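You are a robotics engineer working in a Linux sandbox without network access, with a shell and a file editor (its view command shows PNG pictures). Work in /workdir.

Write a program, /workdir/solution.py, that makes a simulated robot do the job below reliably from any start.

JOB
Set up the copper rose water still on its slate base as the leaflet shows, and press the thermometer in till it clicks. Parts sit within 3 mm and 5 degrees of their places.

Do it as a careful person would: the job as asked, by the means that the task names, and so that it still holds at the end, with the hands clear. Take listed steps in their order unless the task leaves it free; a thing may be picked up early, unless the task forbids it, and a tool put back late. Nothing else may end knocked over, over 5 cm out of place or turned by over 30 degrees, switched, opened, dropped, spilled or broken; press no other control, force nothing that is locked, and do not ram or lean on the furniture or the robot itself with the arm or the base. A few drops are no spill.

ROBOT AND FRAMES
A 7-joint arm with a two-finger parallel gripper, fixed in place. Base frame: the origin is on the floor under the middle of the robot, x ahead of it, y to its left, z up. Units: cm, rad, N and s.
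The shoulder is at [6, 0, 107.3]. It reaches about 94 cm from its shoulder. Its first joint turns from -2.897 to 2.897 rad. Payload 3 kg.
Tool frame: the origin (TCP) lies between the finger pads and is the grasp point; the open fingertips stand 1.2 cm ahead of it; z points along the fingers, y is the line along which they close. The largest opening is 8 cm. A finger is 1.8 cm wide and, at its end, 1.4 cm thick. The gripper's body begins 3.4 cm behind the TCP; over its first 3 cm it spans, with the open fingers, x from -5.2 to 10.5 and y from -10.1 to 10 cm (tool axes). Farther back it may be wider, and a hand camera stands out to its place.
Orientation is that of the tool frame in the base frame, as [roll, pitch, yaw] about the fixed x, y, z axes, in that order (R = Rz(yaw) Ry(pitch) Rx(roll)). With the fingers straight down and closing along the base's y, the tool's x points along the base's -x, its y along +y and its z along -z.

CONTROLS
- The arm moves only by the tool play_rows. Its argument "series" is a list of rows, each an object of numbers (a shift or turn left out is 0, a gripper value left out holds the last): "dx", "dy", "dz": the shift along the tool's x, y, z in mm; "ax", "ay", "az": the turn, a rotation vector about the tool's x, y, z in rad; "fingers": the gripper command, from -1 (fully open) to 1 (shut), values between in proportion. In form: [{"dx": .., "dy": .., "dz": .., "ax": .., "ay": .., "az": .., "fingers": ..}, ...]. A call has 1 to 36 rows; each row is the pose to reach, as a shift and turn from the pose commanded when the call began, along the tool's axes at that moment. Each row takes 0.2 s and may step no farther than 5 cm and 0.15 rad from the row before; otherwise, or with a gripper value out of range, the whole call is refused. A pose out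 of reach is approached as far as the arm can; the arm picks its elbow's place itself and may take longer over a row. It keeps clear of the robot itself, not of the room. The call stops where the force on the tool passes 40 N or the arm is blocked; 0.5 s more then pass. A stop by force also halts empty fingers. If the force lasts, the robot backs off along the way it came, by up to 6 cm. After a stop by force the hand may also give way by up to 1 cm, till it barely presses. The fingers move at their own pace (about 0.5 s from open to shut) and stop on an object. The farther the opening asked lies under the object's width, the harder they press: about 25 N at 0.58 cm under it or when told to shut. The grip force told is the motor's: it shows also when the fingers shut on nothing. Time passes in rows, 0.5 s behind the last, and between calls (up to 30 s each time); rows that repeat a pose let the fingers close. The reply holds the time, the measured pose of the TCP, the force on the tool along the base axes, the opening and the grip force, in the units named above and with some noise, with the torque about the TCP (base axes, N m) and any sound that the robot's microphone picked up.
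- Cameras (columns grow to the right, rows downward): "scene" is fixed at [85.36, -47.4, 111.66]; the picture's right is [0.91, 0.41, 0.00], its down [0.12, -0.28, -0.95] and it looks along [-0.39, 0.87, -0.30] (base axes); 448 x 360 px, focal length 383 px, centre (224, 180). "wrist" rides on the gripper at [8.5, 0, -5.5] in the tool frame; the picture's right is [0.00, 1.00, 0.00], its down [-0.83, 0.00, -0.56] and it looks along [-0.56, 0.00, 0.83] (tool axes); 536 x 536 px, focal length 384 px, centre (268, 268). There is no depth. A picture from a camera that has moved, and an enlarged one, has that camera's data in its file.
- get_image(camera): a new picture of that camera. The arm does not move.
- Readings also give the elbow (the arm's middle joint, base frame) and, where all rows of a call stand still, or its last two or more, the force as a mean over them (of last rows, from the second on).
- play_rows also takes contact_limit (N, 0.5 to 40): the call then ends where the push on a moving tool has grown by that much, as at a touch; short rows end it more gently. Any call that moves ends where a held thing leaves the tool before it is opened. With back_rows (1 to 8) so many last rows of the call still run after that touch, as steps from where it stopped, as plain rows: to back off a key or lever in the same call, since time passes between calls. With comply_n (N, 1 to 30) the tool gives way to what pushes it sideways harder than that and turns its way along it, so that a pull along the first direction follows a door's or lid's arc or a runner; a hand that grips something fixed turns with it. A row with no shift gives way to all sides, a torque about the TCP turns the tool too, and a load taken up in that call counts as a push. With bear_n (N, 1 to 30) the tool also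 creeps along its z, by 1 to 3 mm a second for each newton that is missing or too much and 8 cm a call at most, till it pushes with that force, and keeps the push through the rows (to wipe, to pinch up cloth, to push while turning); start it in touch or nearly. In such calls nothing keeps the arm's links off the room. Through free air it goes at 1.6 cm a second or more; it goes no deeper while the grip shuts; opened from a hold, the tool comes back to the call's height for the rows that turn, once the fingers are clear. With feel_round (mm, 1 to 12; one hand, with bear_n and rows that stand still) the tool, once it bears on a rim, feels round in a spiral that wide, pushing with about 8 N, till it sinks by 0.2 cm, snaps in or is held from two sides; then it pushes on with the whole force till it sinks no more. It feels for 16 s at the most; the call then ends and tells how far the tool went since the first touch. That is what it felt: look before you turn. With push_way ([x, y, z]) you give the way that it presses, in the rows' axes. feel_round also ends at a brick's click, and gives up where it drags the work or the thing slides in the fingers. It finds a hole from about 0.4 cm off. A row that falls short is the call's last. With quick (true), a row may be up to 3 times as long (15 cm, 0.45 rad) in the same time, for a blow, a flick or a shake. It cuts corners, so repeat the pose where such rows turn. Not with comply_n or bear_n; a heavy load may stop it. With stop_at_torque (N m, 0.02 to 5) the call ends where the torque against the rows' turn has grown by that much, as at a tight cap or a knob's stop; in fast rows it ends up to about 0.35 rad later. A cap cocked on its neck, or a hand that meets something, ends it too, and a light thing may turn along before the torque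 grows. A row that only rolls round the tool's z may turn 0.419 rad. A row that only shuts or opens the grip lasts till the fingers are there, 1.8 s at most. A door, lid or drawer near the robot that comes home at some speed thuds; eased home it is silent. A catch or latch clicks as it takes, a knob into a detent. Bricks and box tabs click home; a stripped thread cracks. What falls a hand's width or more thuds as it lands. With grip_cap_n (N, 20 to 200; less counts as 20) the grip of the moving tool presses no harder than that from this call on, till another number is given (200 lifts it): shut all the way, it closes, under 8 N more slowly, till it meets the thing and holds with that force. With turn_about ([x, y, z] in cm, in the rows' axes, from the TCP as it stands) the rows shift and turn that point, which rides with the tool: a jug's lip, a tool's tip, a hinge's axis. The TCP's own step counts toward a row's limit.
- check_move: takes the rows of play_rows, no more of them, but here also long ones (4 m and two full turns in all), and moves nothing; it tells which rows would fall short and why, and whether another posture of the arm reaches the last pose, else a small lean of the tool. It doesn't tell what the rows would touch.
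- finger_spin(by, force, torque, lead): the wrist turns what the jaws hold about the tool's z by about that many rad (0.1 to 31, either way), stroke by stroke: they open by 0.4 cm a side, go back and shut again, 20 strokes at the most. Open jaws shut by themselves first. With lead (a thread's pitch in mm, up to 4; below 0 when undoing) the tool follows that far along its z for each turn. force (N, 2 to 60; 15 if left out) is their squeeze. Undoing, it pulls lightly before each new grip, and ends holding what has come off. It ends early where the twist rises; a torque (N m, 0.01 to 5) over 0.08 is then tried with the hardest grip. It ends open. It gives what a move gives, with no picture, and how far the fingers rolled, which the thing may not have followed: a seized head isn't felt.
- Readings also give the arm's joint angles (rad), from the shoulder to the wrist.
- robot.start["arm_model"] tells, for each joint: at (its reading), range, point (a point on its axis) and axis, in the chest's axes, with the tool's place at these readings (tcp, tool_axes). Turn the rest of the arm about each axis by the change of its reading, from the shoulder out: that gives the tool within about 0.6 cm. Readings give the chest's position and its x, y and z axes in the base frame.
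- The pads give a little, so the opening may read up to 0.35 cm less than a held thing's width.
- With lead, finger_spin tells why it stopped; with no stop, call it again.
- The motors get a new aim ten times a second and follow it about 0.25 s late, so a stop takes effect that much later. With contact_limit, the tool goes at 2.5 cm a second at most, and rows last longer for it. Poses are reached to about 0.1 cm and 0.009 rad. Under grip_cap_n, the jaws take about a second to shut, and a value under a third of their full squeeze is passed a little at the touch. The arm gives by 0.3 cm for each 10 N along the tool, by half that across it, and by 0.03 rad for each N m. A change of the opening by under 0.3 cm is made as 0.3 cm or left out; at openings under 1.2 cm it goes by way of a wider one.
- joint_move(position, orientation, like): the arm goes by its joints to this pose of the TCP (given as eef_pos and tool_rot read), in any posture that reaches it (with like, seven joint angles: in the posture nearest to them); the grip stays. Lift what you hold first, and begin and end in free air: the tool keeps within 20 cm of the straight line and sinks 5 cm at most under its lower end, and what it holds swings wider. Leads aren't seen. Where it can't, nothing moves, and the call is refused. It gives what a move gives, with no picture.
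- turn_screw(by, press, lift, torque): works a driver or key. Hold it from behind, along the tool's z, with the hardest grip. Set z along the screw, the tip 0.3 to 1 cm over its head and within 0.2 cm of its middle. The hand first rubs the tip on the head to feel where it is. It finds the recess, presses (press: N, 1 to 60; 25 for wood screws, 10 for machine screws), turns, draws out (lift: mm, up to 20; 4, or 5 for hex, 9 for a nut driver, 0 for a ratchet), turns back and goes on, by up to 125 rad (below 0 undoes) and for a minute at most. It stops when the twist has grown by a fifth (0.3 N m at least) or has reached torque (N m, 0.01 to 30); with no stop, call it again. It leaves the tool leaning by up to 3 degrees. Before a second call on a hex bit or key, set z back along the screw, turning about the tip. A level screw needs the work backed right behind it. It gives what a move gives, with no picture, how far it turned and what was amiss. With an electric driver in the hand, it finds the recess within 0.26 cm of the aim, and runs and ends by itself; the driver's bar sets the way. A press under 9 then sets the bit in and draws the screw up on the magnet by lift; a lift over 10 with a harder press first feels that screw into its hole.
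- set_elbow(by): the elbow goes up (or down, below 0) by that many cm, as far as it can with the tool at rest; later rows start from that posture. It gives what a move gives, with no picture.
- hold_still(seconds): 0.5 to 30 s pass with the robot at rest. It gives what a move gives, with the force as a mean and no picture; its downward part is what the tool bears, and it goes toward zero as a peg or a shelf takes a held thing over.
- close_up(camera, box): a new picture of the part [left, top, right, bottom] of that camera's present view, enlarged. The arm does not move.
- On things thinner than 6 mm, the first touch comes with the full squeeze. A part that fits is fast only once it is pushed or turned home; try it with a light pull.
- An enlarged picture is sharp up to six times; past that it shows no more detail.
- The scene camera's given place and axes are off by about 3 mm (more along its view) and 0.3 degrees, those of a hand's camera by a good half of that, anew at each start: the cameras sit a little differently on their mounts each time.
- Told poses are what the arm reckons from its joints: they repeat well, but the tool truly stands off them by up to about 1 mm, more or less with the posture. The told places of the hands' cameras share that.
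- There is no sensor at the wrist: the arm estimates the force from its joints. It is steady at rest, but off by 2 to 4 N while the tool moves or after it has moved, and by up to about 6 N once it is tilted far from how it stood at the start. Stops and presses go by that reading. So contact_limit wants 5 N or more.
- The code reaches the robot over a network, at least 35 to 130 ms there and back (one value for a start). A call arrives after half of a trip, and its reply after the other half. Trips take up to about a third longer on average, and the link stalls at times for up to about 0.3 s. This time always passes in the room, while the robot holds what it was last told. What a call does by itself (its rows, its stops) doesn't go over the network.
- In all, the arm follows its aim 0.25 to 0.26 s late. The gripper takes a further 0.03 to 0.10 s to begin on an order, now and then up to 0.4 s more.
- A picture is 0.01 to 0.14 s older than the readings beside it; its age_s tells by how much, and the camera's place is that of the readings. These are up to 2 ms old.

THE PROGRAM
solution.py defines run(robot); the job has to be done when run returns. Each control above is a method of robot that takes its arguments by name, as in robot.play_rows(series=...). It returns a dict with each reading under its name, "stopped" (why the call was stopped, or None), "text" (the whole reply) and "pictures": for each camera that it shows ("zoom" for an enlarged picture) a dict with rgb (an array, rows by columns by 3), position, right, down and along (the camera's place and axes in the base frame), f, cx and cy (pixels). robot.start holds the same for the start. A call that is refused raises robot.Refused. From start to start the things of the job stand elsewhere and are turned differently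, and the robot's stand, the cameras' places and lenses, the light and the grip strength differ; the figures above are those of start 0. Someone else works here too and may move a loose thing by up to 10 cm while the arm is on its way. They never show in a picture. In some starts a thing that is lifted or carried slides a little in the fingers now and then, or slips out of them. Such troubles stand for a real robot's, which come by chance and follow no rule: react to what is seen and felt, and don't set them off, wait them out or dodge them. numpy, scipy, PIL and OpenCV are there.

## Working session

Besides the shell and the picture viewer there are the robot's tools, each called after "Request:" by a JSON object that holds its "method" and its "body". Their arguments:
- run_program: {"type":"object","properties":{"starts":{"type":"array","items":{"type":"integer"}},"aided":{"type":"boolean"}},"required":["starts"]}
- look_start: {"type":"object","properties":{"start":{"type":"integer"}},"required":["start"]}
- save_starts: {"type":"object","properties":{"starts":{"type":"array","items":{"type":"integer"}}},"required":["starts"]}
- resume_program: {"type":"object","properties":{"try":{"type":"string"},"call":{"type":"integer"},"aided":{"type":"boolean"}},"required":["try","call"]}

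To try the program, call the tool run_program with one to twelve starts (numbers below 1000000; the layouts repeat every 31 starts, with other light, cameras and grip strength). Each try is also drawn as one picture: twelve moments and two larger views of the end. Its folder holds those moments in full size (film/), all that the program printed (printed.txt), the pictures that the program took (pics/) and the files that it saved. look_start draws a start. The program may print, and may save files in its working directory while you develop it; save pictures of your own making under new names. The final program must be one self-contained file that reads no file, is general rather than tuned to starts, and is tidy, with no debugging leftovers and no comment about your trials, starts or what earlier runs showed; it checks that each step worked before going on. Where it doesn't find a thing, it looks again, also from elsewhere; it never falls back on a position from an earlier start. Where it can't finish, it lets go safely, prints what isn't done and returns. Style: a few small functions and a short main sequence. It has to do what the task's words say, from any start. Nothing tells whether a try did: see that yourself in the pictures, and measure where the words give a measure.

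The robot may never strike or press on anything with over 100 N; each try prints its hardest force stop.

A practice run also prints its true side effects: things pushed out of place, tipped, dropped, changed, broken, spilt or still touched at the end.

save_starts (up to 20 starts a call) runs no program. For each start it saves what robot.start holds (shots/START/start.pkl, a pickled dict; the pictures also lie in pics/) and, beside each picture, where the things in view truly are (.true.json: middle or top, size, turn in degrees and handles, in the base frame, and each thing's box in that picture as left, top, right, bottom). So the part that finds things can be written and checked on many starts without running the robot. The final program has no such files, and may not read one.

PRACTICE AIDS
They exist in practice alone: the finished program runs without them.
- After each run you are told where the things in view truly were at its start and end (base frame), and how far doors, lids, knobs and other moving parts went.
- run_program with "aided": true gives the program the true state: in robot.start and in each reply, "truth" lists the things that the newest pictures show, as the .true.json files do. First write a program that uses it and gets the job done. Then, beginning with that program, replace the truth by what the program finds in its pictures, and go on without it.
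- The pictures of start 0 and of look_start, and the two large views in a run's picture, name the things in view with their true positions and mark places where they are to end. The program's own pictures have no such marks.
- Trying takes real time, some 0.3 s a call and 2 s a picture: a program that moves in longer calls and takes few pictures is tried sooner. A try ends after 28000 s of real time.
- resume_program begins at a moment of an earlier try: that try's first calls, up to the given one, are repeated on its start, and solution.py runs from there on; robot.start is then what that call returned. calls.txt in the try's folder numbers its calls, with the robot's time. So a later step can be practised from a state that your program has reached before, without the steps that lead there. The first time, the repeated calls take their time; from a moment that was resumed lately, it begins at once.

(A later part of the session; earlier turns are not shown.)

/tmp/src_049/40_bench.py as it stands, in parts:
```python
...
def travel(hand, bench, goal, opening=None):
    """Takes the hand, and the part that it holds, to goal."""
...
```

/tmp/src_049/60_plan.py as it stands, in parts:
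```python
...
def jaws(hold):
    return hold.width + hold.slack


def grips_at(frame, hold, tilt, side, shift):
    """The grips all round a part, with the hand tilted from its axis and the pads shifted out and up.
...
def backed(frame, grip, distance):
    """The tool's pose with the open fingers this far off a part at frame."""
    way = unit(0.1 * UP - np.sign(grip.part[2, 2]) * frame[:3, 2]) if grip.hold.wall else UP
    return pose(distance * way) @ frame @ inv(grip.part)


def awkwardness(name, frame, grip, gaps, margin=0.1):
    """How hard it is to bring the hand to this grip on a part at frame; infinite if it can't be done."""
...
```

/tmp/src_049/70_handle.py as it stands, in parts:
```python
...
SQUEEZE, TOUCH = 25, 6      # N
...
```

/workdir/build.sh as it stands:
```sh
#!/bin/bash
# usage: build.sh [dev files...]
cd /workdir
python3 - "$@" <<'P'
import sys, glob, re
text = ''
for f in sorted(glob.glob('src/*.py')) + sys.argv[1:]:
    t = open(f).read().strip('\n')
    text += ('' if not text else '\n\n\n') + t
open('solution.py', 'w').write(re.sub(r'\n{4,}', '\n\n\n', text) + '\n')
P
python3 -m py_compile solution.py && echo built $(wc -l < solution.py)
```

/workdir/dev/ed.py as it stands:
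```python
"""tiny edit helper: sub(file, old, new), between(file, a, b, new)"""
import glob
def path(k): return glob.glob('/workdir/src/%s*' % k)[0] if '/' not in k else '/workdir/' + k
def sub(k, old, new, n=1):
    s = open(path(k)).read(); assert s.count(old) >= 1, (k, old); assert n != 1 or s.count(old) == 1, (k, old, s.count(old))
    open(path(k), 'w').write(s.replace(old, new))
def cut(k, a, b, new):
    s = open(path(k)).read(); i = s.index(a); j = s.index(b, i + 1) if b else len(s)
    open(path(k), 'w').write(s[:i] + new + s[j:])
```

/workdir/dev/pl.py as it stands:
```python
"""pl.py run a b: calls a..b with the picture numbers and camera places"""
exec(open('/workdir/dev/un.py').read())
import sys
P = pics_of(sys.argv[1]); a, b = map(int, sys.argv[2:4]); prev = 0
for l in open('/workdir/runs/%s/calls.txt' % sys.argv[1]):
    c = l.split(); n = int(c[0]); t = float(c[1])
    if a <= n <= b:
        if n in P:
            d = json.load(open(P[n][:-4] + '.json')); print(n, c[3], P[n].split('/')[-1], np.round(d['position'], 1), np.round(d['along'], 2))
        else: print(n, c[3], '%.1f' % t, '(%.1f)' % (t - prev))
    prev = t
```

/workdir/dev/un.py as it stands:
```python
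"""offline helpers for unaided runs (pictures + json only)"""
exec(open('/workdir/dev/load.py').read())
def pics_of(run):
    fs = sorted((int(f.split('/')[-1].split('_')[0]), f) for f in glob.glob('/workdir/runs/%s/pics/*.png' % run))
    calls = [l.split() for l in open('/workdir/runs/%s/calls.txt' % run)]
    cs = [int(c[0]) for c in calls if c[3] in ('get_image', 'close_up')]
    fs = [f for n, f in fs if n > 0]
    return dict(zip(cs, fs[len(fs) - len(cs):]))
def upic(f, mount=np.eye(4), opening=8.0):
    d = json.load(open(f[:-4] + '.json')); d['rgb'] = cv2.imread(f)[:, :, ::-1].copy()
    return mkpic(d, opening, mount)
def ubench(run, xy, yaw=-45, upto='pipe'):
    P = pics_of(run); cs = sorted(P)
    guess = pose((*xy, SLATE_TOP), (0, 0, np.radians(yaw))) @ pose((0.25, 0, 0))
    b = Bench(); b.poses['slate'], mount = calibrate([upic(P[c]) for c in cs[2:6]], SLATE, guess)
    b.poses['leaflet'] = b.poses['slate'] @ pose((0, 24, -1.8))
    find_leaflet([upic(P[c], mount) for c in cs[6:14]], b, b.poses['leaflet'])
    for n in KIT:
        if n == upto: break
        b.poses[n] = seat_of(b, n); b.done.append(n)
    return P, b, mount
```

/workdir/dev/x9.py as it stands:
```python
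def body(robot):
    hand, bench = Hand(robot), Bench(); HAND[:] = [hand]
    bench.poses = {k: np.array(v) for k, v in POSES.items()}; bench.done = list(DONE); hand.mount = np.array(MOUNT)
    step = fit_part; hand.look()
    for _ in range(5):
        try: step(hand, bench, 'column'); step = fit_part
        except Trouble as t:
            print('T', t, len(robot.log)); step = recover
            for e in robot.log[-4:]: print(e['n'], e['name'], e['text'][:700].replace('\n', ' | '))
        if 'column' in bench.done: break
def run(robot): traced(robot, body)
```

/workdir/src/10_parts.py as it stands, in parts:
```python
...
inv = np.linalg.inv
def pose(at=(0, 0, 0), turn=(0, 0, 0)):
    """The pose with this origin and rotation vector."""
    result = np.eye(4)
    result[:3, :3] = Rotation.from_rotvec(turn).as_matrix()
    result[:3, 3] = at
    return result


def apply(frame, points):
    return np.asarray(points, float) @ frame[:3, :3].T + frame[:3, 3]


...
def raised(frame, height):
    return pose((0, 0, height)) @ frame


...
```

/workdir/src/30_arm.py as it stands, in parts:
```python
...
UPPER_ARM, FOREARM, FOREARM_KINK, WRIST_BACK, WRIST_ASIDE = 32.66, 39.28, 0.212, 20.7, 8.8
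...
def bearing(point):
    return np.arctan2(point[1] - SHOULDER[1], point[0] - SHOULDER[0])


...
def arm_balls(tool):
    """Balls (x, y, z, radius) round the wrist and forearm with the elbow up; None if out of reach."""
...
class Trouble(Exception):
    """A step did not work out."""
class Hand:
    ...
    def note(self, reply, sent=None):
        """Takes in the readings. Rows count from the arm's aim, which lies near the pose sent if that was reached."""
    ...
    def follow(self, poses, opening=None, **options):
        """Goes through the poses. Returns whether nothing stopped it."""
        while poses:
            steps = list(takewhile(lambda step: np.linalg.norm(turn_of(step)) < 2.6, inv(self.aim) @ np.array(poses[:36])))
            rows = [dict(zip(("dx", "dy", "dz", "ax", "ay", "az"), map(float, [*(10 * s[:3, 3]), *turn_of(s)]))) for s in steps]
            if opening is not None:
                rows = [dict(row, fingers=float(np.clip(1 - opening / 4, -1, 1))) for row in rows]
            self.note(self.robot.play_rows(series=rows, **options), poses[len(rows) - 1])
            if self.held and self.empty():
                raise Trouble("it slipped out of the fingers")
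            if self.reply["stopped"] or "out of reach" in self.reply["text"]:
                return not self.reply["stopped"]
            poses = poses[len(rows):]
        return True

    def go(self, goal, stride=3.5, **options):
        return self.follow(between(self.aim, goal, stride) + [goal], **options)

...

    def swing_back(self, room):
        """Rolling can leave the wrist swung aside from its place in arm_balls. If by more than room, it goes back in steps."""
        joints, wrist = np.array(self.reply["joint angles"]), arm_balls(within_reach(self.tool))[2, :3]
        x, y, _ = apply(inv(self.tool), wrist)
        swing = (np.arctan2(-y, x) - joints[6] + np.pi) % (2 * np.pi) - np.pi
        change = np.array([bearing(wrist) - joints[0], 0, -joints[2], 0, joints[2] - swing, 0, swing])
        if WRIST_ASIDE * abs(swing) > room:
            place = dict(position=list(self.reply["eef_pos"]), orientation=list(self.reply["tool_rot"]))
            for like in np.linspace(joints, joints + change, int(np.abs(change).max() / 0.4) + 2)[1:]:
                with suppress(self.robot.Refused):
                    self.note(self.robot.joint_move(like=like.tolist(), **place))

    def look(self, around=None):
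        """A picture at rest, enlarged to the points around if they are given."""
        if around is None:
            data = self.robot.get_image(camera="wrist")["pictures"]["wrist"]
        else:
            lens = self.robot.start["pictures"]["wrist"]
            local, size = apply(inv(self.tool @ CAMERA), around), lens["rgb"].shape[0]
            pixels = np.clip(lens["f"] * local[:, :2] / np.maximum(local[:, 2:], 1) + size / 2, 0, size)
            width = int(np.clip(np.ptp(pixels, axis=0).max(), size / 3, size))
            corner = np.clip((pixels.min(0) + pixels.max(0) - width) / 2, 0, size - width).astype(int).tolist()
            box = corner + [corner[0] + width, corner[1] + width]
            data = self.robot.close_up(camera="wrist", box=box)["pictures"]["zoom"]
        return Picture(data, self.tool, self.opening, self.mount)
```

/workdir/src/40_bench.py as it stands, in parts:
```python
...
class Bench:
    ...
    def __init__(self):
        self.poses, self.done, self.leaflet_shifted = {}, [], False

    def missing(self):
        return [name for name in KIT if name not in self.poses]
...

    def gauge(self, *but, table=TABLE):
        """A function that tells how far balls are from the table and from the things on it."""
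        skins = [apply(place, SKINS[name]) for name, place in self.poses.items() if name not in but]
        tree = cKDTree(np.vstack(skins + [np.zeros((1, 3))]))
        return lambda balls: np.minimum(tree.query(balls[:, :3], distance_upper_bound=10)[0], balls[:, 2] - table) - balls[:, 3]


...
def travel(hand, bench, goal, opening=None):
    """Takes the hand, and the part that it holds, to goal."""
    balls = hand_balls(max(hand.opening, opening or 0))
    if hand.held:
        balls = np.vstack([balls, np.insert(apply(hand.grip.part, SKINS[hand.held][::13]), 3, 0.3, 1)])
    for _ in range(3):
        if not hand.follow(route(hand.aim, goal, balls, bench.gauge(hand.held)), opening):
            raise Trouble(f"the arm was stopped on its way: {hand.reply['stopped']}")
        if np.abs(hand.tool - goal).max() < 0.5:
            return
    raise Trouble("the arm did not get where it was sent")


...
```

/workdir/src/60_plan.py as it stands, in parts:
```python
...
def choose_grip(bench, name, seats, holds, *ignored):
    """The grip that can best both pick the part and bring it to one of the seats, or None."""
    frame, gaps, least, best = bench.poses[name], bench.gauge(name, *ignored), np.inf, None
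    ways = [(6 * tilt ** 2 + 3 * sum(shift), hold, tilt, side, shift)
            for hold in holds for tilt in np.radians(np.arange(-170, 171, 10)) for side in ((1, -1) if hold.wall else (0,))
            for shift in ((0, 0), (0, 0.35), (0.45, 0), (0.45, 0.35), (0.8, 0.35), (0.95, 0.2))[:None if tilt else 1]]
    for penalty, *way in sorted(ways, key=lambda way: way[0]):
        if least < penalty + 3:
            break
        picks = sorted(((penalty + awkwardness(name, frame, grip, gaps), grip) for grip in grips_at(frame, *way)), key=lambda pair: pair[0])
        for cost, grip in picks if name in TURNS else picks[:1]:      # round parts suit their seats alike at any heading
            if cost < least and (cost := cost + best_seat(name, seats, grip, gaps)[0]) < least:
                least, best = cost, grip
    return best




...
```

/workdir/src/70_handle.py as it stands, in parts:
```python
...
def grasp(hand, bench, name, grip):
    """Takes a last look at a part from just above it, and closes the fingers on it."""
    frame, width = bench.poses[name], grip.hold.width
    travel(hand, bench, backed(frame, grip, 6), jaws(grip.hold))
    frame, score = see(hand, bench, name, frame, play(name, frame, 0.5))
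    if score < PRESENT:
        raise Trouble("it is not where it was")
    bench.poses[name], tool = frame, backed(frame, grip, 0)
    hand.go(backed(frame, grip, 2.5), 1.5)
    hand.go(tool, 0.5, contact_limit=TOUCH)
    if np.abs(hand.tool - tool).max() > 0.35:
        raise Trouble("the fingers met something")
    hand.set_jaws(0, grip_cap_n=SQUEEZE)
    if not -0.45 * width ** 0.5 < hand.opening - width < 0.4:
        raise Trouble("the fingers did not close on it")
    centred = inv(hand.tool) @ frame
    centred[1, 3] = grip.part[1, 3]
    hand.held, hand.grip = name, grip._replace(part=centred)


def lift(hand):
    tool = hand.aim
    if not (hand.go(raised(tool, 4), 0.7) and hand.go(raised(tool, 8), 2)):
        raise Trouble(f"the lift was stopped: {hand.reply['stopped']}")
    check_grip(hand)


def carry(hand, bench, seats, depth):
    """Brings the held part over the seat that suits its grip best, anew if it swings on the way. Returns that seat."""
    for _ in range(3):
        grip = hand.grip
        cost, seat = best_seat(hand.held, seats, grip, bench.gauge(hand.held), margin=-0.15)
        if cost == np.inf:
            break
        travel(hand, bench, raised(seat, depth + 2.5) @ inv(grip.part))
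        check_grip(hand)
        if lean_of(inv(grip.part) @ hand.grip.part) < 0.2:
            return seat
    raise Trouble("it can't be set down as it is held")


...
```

```bash
cd /workdir && python3 - <<'P'
import sys; sys.path.insert(0,'dev')
from ed import *
cut('30', '    def swing_back(self, room):', '    def look(self, around=None):', '''    def mind_wrist(self, goal, gaps):
        """Rolling can leave the wrist swung aside from its place in arm_balls. If it might so meet things at goal, it goes back."""
        joints, balls = np.array(self.reply["joint angles"]), arm_balls(goal)[2:]
        x, y, _ = apply(inv(goal), balls[0, :3])
        swing = (np.arctan2(-y, x) - joints[6] + np.pi) % (2 * np.pi) - np.pi
        if WRIST_ASIDE * abs(swing) > max(gaps(balls).min(), 1):
            change = np.array([bearing(balls[0]) - joints[0], 0, -joints[2], 0, joints[2] - swing, 0, swing])
            place = dict(position=list(self.reply["eef_pos"]), orientation=list(self.reply["tool_rot"]))
            for like in np.linspace(joints, joints + change, int(np.abs(change).max() / 0.4) + 2)[1:]:
                with suppress(self.robot.Refused):
                    self.note(self.robot.joint_move(like=like.tolist(), **place))

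''')
sub('30', '''            if self.reply["stopped"] or "out of reach" in self.reply["text"]:
                return not self.reply["stopped"]
            poses = poses[len(rows):]
''', '''            if self.reply["stopped"] or "leant on" in self.reply["text"]:
                return False
            poses = [] if "out of reach" in self.reply["text"] else poses[len(rows):]
''')
sub('40', '''            raise Trouble(f"the arm was stopped on its way: {hand.reply['stopped']}")
''', '''            raise Trouble("the arm met something on its way")
''')
sub('70', '''        raise Trouble(f"the lift was stopped: {hand.reply['stopped']}")
''', '''        raise Trouble("the lift was stopped")
''')
sub('40', '''        self.poses, self.done, self.leaflet_shifted = {}, [], False
''', '''        self.poses, self.done, self.leaflet_shifted = {}, [], False
        self.blocked = []       # the poses that the hand did not get to, because it met something
''')
sub('40', '''    def gauge(self, *but''', '''    def mishaps(self, tool):
        """How often the hand was blocked short of about this pose."""
        return sum(np.all(np.abs(tool - other) < [0.3, 0.3, 0.3, 1.5]) for other in self.blocked)

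    def gauge(self, *but''')
sub('60', '''        picks = sorted(((penalty + awkwardness(name, frame, grip, gaps), grip) for grip in grips_at(frame, *way)), key=lambda pair: pair[0])
''', '''        picks = sorted(((penalty + 5 * bench.mishaps(frame @ inv(grip.part)) + awkwardness(name, frame, grip, gaps), grip)
                        for grip in grips_at(frame, *way)), key=lambda pair: pair[0])
''')
sub('70', '''    travel(hand, bench, backed(frame, grip, 6), jaws(grip.hold))
''', '''    travel(hand, bench, backed(frame, grip, 6), jaws(grip.hold))
    hand.mind_wrist(backed(frame, grip, 0), bench.gauge())
''')
sub('70', '''    hand.go(backed(frame, grip, 2.5), 1.5)
    hand.go(tool, 0.5, contact_limit=TOUCH)
    if np.abs(hand.tool - tool).max() > 0.35:
''', '''    if hand.go(backed(frame, grip, 2.5), 1.5):
        hand.go(tool, 0.5, contact_limit=TOUCH)
    if np.abs(hand.tool - tool).max() > 0.35:
        bench.blocked.append(tool)
''')
sub('70', '''        travel(hand, bench, raised(seat, depth + 2.5) @ inv(grip.part))
''', '''        travel(hand, bench, raised(seat, depth + 2.5) @ inv(grip.part))
        hand.mind_wrist(backed(seat, grip, 0), bench.gauge(hand.held))
''')
P
cat >> dev/e7.py <<'P'
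P
python3 - <<'P'
s = open('/workdir/dev/x9.py').read()
s = s.replace("def run(robot)", """    for e in robot.log:
        if e['name'] == 'joint_move' or 'leant' in e['text']: print(e['n'], e['name'], np.array(e['kw'].get('like', [])), np.array(e['state']['joint angles']), np.array(e['state']['eef_pos']), e['state']['clock'], e['text'].split('\\n')[-1])
    print(bench.done)
def run(robot)""")
open('/workdir/dev/x9.py', 'w').write(s)
P
./build.sh dev/log.py dev/e7.py dev/_state.py dev/x9.py
```

```text
built 1517
```

Request:
{"method": "resume_program", "body": {"try": "049_start245", "call": 140, "aided": true}}

```text
start 245: the program ran to its end; ended at 324 s after 22 calls; force stops 0; side effects: none; picture: runs/054_start245/film.png
truly, at the start (base frame, cm): spirit burner middle [3.6, 61.1, 75.6], turned -142.0 degrees; wick holder middle [29.5, 41.6, 77.7], turned -45.0 degrees; stove ring middle [48.2, 65.6, 77.3], turned 130.0 degrees; copper boiler middle [21.2, 61.7, 77.8], turned 135.0 degrees; sieve plate middle [13.9, 53.1, 74.9], turned -113.0 degrees; copper column middle [40.7, 75.3, 77.1], turned -159.0 degrees; petal basket middle [21.7, 76.4, 76.8], turned -46.0 degrees; copper helmet middle [5.3, 72.4, 77.1], turned 170.0 degrees; rose water bottle middle [58.5, 11.1, 77.4], turned -163.0 degrees; steel funnel middle [22.5, 46.6, 76.0], turned -81.0 degrees; tripod middle [76.2, 33.9, 80.2], turned 142.0 degrees; cooler pot middle [57.9, 25.0, 77.9], turned 30.0 degrees; cooling coil middle [42.6, 23.2, 79.7], turned -129.0 degrees; cooler lid middle [69.2, 45.7, 75.1], turned -128.0 degrees; swan neck pipe middle [37.0, 42.7, 78.5], turned -45.0 degrees; dial thermometer middle [51.4, 18.5, 75.3], turned -134.0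 degrees
truly, at the end (base frame, cm): stove ring middle [39.0, 55.4, 79.1], turned 133.0 degrees; copper boiler middle [39.0, 55.4, 85.4], turned 119.0 degrees; sieve plate middle [39.1, 55.5, 88.3], turned -171.0 degrees; copper column middle [39.1, 55.4, 91.3], turned 64.0 degrees; petal basket middle [21.7, 76.4, 76.8], turned -46.0 degrees; copper helmet middle [5.3, 72.4, 77.1], turned 170.0 degrees; rose water bottle middle [58.5, 11.1, 77.4], turned -163.0 degrees; steel funnel middle [22.5, 46.6, 76.0], turned -81.0 degrees; tripod middle [76.2, 33.9, 80.2], turned 142.0 degrees; cooler pot middle [57.9, 25.0, 77.9], turned 30.0 degrees; cooling coil middle [42.6, 23.2, 79.7], turned -129.0 degrees; cooler lid middle [69.2, 45.7, 75.1], turned -128.0 degrees; swan neck pipe middle [37.0, 42.7, 78.5], turned -45.0 degrees; dial thermometer middle [51.4, 18.5, 75.3], turned -134.0 degrees; slate base middle [44.4, 50.1, 75.5], turned -45.0 degrees; leaflet middle [66.1, 73.4, 87.3], turned -47.0 degrees
6 joint_move [ 1.11  1.31  0.11  0.89 -0.32  0.1  -2.94] [ 1.1   1.29  0.11  0.92 -0.38  0.07 -2.88] [39.86 83.07 85.16] 298.7 chest axes: [[1.0, 0.0, 0.0], [0.0, 1.0, 0.0], [0.0, 0.0, 1.0]]
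7 joint_move [ 1.19  1.31  0.    0.89  0.01  0.1  -3.16] [ 1.17  1.28  0.01  0.94 -0.05  0.05 -3.1 ] [39.89 83.08 85.15] 300.0 chest axes: [[1.0, 0.0, 0.0], [0.0, 1.0, 0.0], [0.0, 0.0, 1.0]]
['burner', 'wick', 'ring', 'boiler', 'sieve', 'column']
calls 22 time 31
```

```bash
cd /workdir && cat dev/mont.py dev/hid.py; python3 dev/pl.py 049_start249 170 235 | grep -v play_rows; echo; python3 dev/pl.py 049_start251 200 265 | grep -v play_rows
```

```text
"""mont.py run a b [ncols] [size]: montage of the program's pictures number a..b"""
import sys, glob, cv2, numpy as np
d = 'runs/' + sys.argv[1]; a, b = int(sys.argv[2]), int(sys.argv[3]); nc = int(sys.argv[4]) if len(sys.argv) > 4 else 5; s = int(sys.argv[5]) if len(sys.argv) > 5 else 260
fs = sorted((int(f.split('/')[-1].split('_')[0]), f) for f in glob.glob(d + '/pics/*.png'))
ims = []
for n, f in fs:
    if a <= n <= b:
        im = cv2.resize(cv2.imread(f), (s, s), interpolation=cv2.INTER_AREA); cv2.putText(im, str(n), (3, 16), 0, .55, (0, 255, 255), 2); ims.append(im)
ims += [0 * ims[0]] * (-len(ims) % nc)
cv2.imwrite('pics/m.png', np.vstack([np.hstack(ims[i:i + nc]) for i in range(0, len(ims), nc)])); print(len(ims))
"""hid.py run-prefix: the last close-up before each hidden part was covered"""
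exec(open('/workdir/dev/un.py').read())
import sys
rows = []
for d in sorted(glob.glob('runs/%s*' % sys.argv[1]))[int(sys.argv[2]):int(sys.argv[3])]:
    P = pics_of(d[5:]); calls = [l.split()[3] for l in open(d + '/calls.txt')]
    # a seat check is a close-up that is followed by a move and a plain picture, with the camera well above the slate
    cs = [c for c in P if calls[c - 1] == 'close_up' and (c + 1 >= len(calls) or 'get_image' in calls[c:c + 3][1:2] + calls[c:c + 3][2:3] and calls[c] != 'close_up')]
    cs = [c for c in cs if calls[c - 2] == 'play_rows' and calls[c - 3] == 'play_rows' and calls[c - 4] == 'play_rows']
    ims = [cv2.resize(cv2.imread(P[c]), (126, 126), interpolation=cv2.INTER_AREA) for c in cs[:10]]
    ims += [0 * ims[0]] * (10 - len(ims)); cv2.putText(ims[0], d[-3:], (3, 14), 0, .5, (0, 255, 255), 2); rows.append(np.hstack(ims))
cv2.imwrite('pics/m.png', np.vstack(rows))
173 close_up 203_zoom.png [ 33.7  36.4 110.8] [ 0.13  0.55 -0.83]
175 get_image 205_wrist.png [ 36.8  16.5 111.1] [ 0.13  0.07 -0.99]
177 close_up 207_zoom.png [29.5 15.1 92.6] [ 0.55  0.12 -0.83]
184 get_image 215_wrist.png [ 36.7  17.4 112.2] [ 0.14 -0.03 -0.99]
186 get_image 217_wrist.png [ 37.4  16.  112.2] [ 0.05  0.14 -0.99]
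188 get_image 219_wrist.png [ 31.4  28.6 100.9] [ 0.48 -0.3  -0.82]
190 get_image 221_wrist.png [ 41.8  21.2 104.1] [ 0.12  0.09 -0.99]
192 get_image 224_wrist.png [ 32.  14. 101.] [ 0.45  0.34 -0.83]
194 set_elbow 376.2 (0.8)
195 get_image 227_wrist.png [ 45.8   9.2 101. ] [-0.15  0.54 -0.83]
197 get_image 229_wrist.png [ 34.9  44.  126.5] [ 0.09  0.12 -0.99]
199 get_image 232_wrist.png [ 41.5  21.2 111. ] [ 0.13  0.07 -0.99]
201 close_up 234_zoom.png [36.4 15.5 92.4] [ 0.39  0.4  -0.83]
207 close_up 240_zoom.png [36.4 15.6 94.6] [ 0.39  0.4  -0.83]
209 close_up 242_zoom.png [46.6 25.3 92. ] [-0.    0.56 -0.83]
214 close_up 248_zoom.png [46.6 25.3 94.3] [ 0.    0.56 -0.83]
216 get_image 250_wrist.png [ 20.7  26.9 110. ] [ 0.07  0.13 -0.99]
218 close_up 252_zoom.png [19.2 19.5 89.4] [ 0.13  0.55 -0.83]
224 close_up 259_zoom.png [19.2 19.6 91.3] [ 0.13  0.55 -0.83]
226 close_up 261_zoom.png [46.8 25.2 94.5] [-0.02  0.56 -0.83]
232 close_up 267_zoom.png [47.  25.3 96.4] [-0.03  0.56 -0.83]
234 set_elbow 454.0 (1.2)
235 get_image 270_wrist.png [ 60.5  28.1 115.9] [ 0.26  0.14 -0.96]

200 close_up 234_zoom.png [ 43.   47.5 110.8] [ 0.21  0.52 -0.83]
202 set_elbow 405.3 (1.1)
203 get_image 238_wrist.png [ 64.9  13.2 111.2] [ 0.15  0.03 -0.99]
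205 close_up 240_zoom.png [58.2  9.4 92.5] [ 0.5   0.26 -0.82]
212 set_elbow 423.9 (1.1)
213 get_image 248_wrist.png [ 64.8  13.8 112.2] [ 0.13 -0.07 -0.99]
215 get_image 251_wrist.png [ 65.2  12.6 112.2] [ 0.09  0.12 -0.99]
217 set_elbow 434.2 (0.9)
218 get_image 254_wrist.png [ 61.9  15.9 101. ] [ 0.29 -0.48 -0.83]
220 get_image 256_wrist.png [ 67.8   4.7 104.1] [ 0.14  0.02 -0.99]
222 get_image 258_wrist.png [ 55.9   2.6 101. ] [ 0.56  0.1  -0.83]
224 get_image 260_wrist.png [ 66.1  -7.9 101. ] [ 0.11  0.55 -0.82]
226 get_image 263_wrist.png [ 40.4  47.6 125. ] [ 0.25  0.35 -0.9 ]
228 get_image 265_wrist.png [ 67.7   4.8 111. ] [ 0.15  0.01 -0.99]
230 close_up 267_zoom.png [60.6  1.9 92.4] [ 0.53  0.19 -0.82]
236 close_up 273_zoom.png [60.6  2.  94.7] [ 0.53  0.19 -0.83]
238 close_up 276_zoom.png [55.8 36.2 92.1] [ 0.09  0.55 -0.83]
243 close_up 281_zoom.png [55.8 36.2 94.3] [ 0.09  0.55 -0.83]
245 get_image 283_wrist.png [ 49.4  19.4 110.1] [ 0.14  0.06 -0.99]
247 close_up 285_zoom.png [42.  20.6 89.3] [ 0.56 -0.05 -0.83]
253 close_up 292_zoom.png [42.  20.8 91.3] [ 0.56 -0.06 -0.83]
255 close_up 294_zoom.png [56.1 36.2 94.4] [ 0.06  0.56 -0.83]
261 close_up 300_zoom.png [56.  36.1 96.3] [ 0.07  0.56 -0.82]
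263 get_image 302_wrist.png [ 62.5  35.6 112.6] [ 0.47  0.3  -0.83]
265 close_up 304_zoom.png [77.  34.7 97.2] [-0.3   0.48 -0.83]
```

```bash
cd /workdir && python3 dev/mont.py 049_start249 205 217 4 280 && cp pics/m.png pics/m1.png && python3 dev/mont.py 049_start251 238 251 4 280 && python3 -c "
import cv2, numpy as np
cv2.imwrite('pics/m2.png', np.vstack([cv2.imread('pics/m1.png'), cv2.imread('pics/m.png')]))" && python3 dev/hid.py 049 0 10
```

```text
4
4
```

View /workdir/pics/m2.png

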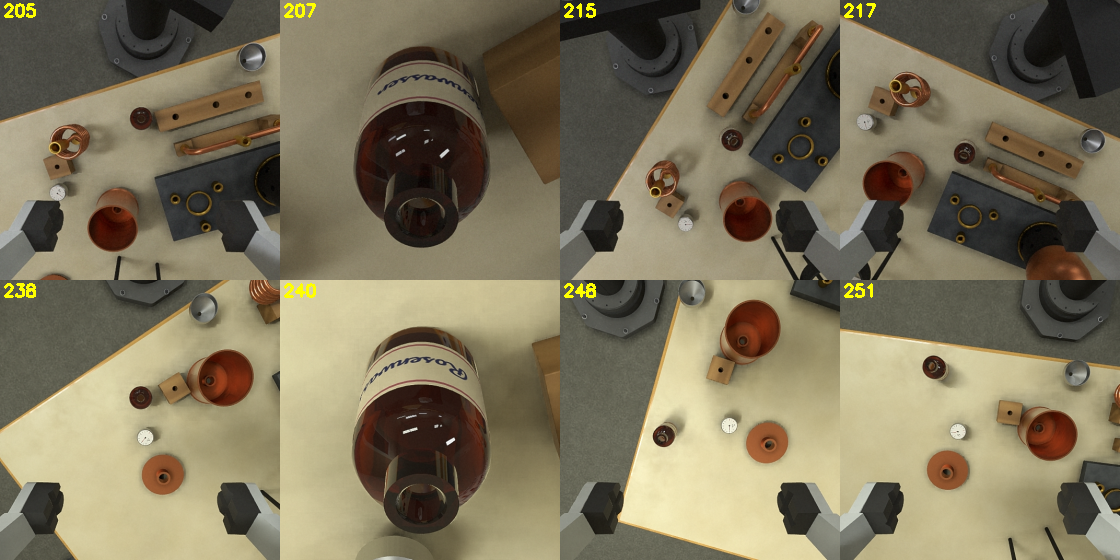

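View /workdir/pics/m.png

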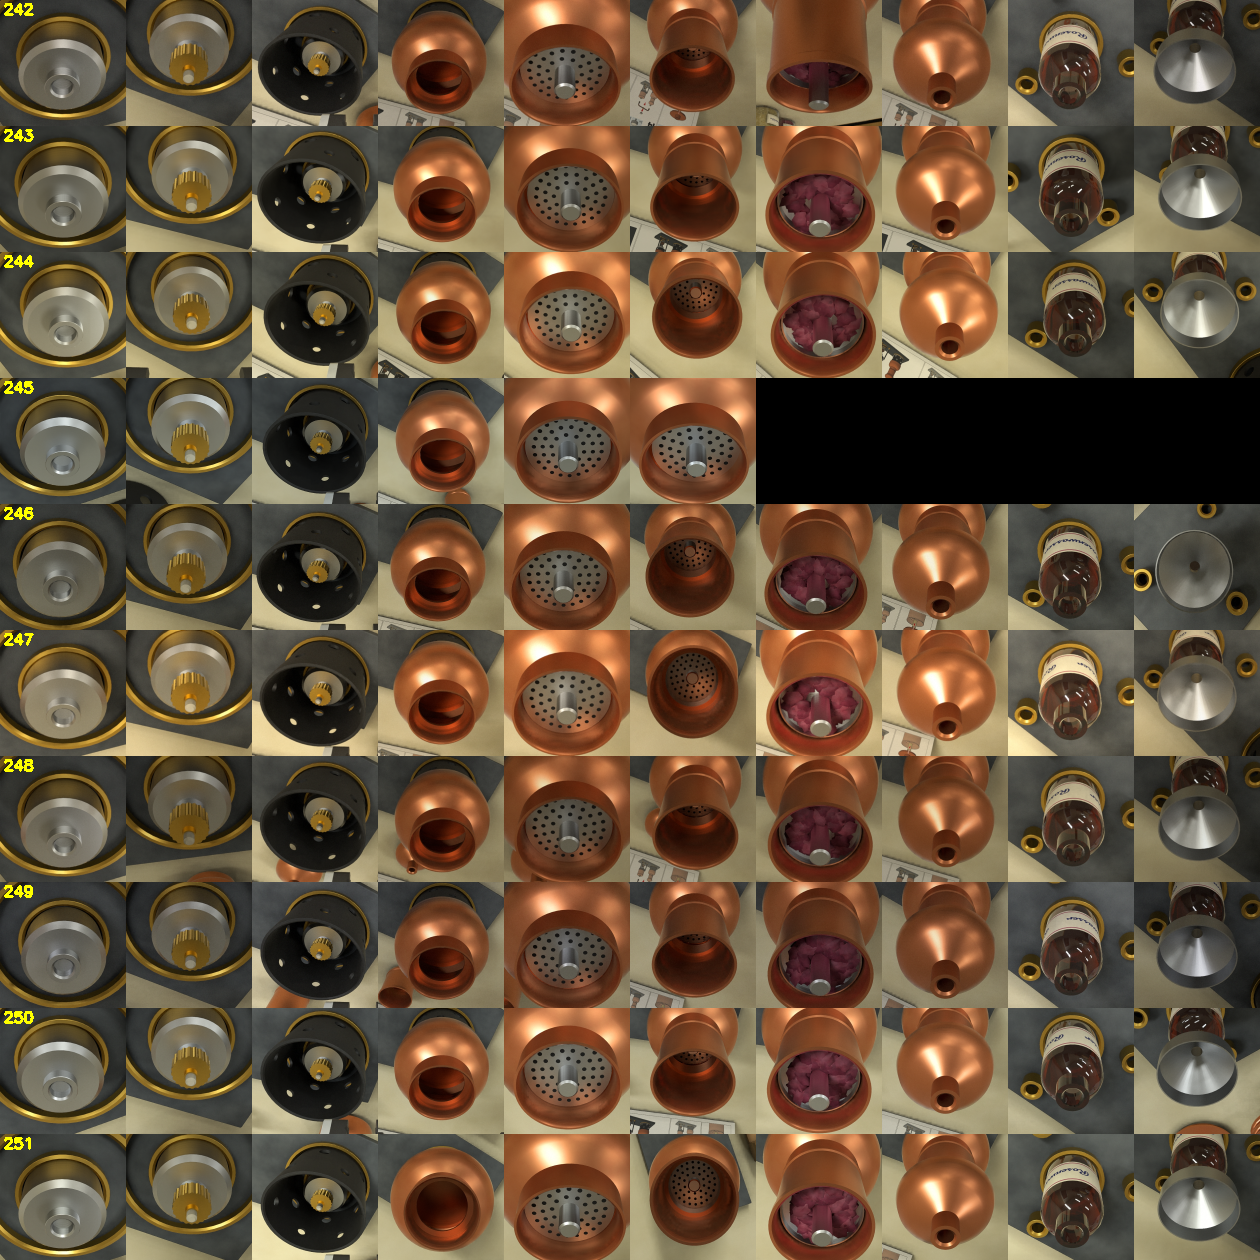

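```bash
cd /workdir && ./build.sh && cp solution.py /tmp/final_055.py && rm -rf /tmp/src_055 && cp -r src /tmp/src_055; grep -c "truth\|Tap\|pickle" solution.py; awk 'length > 145' solution.py
```

```text
built 1393
0
```

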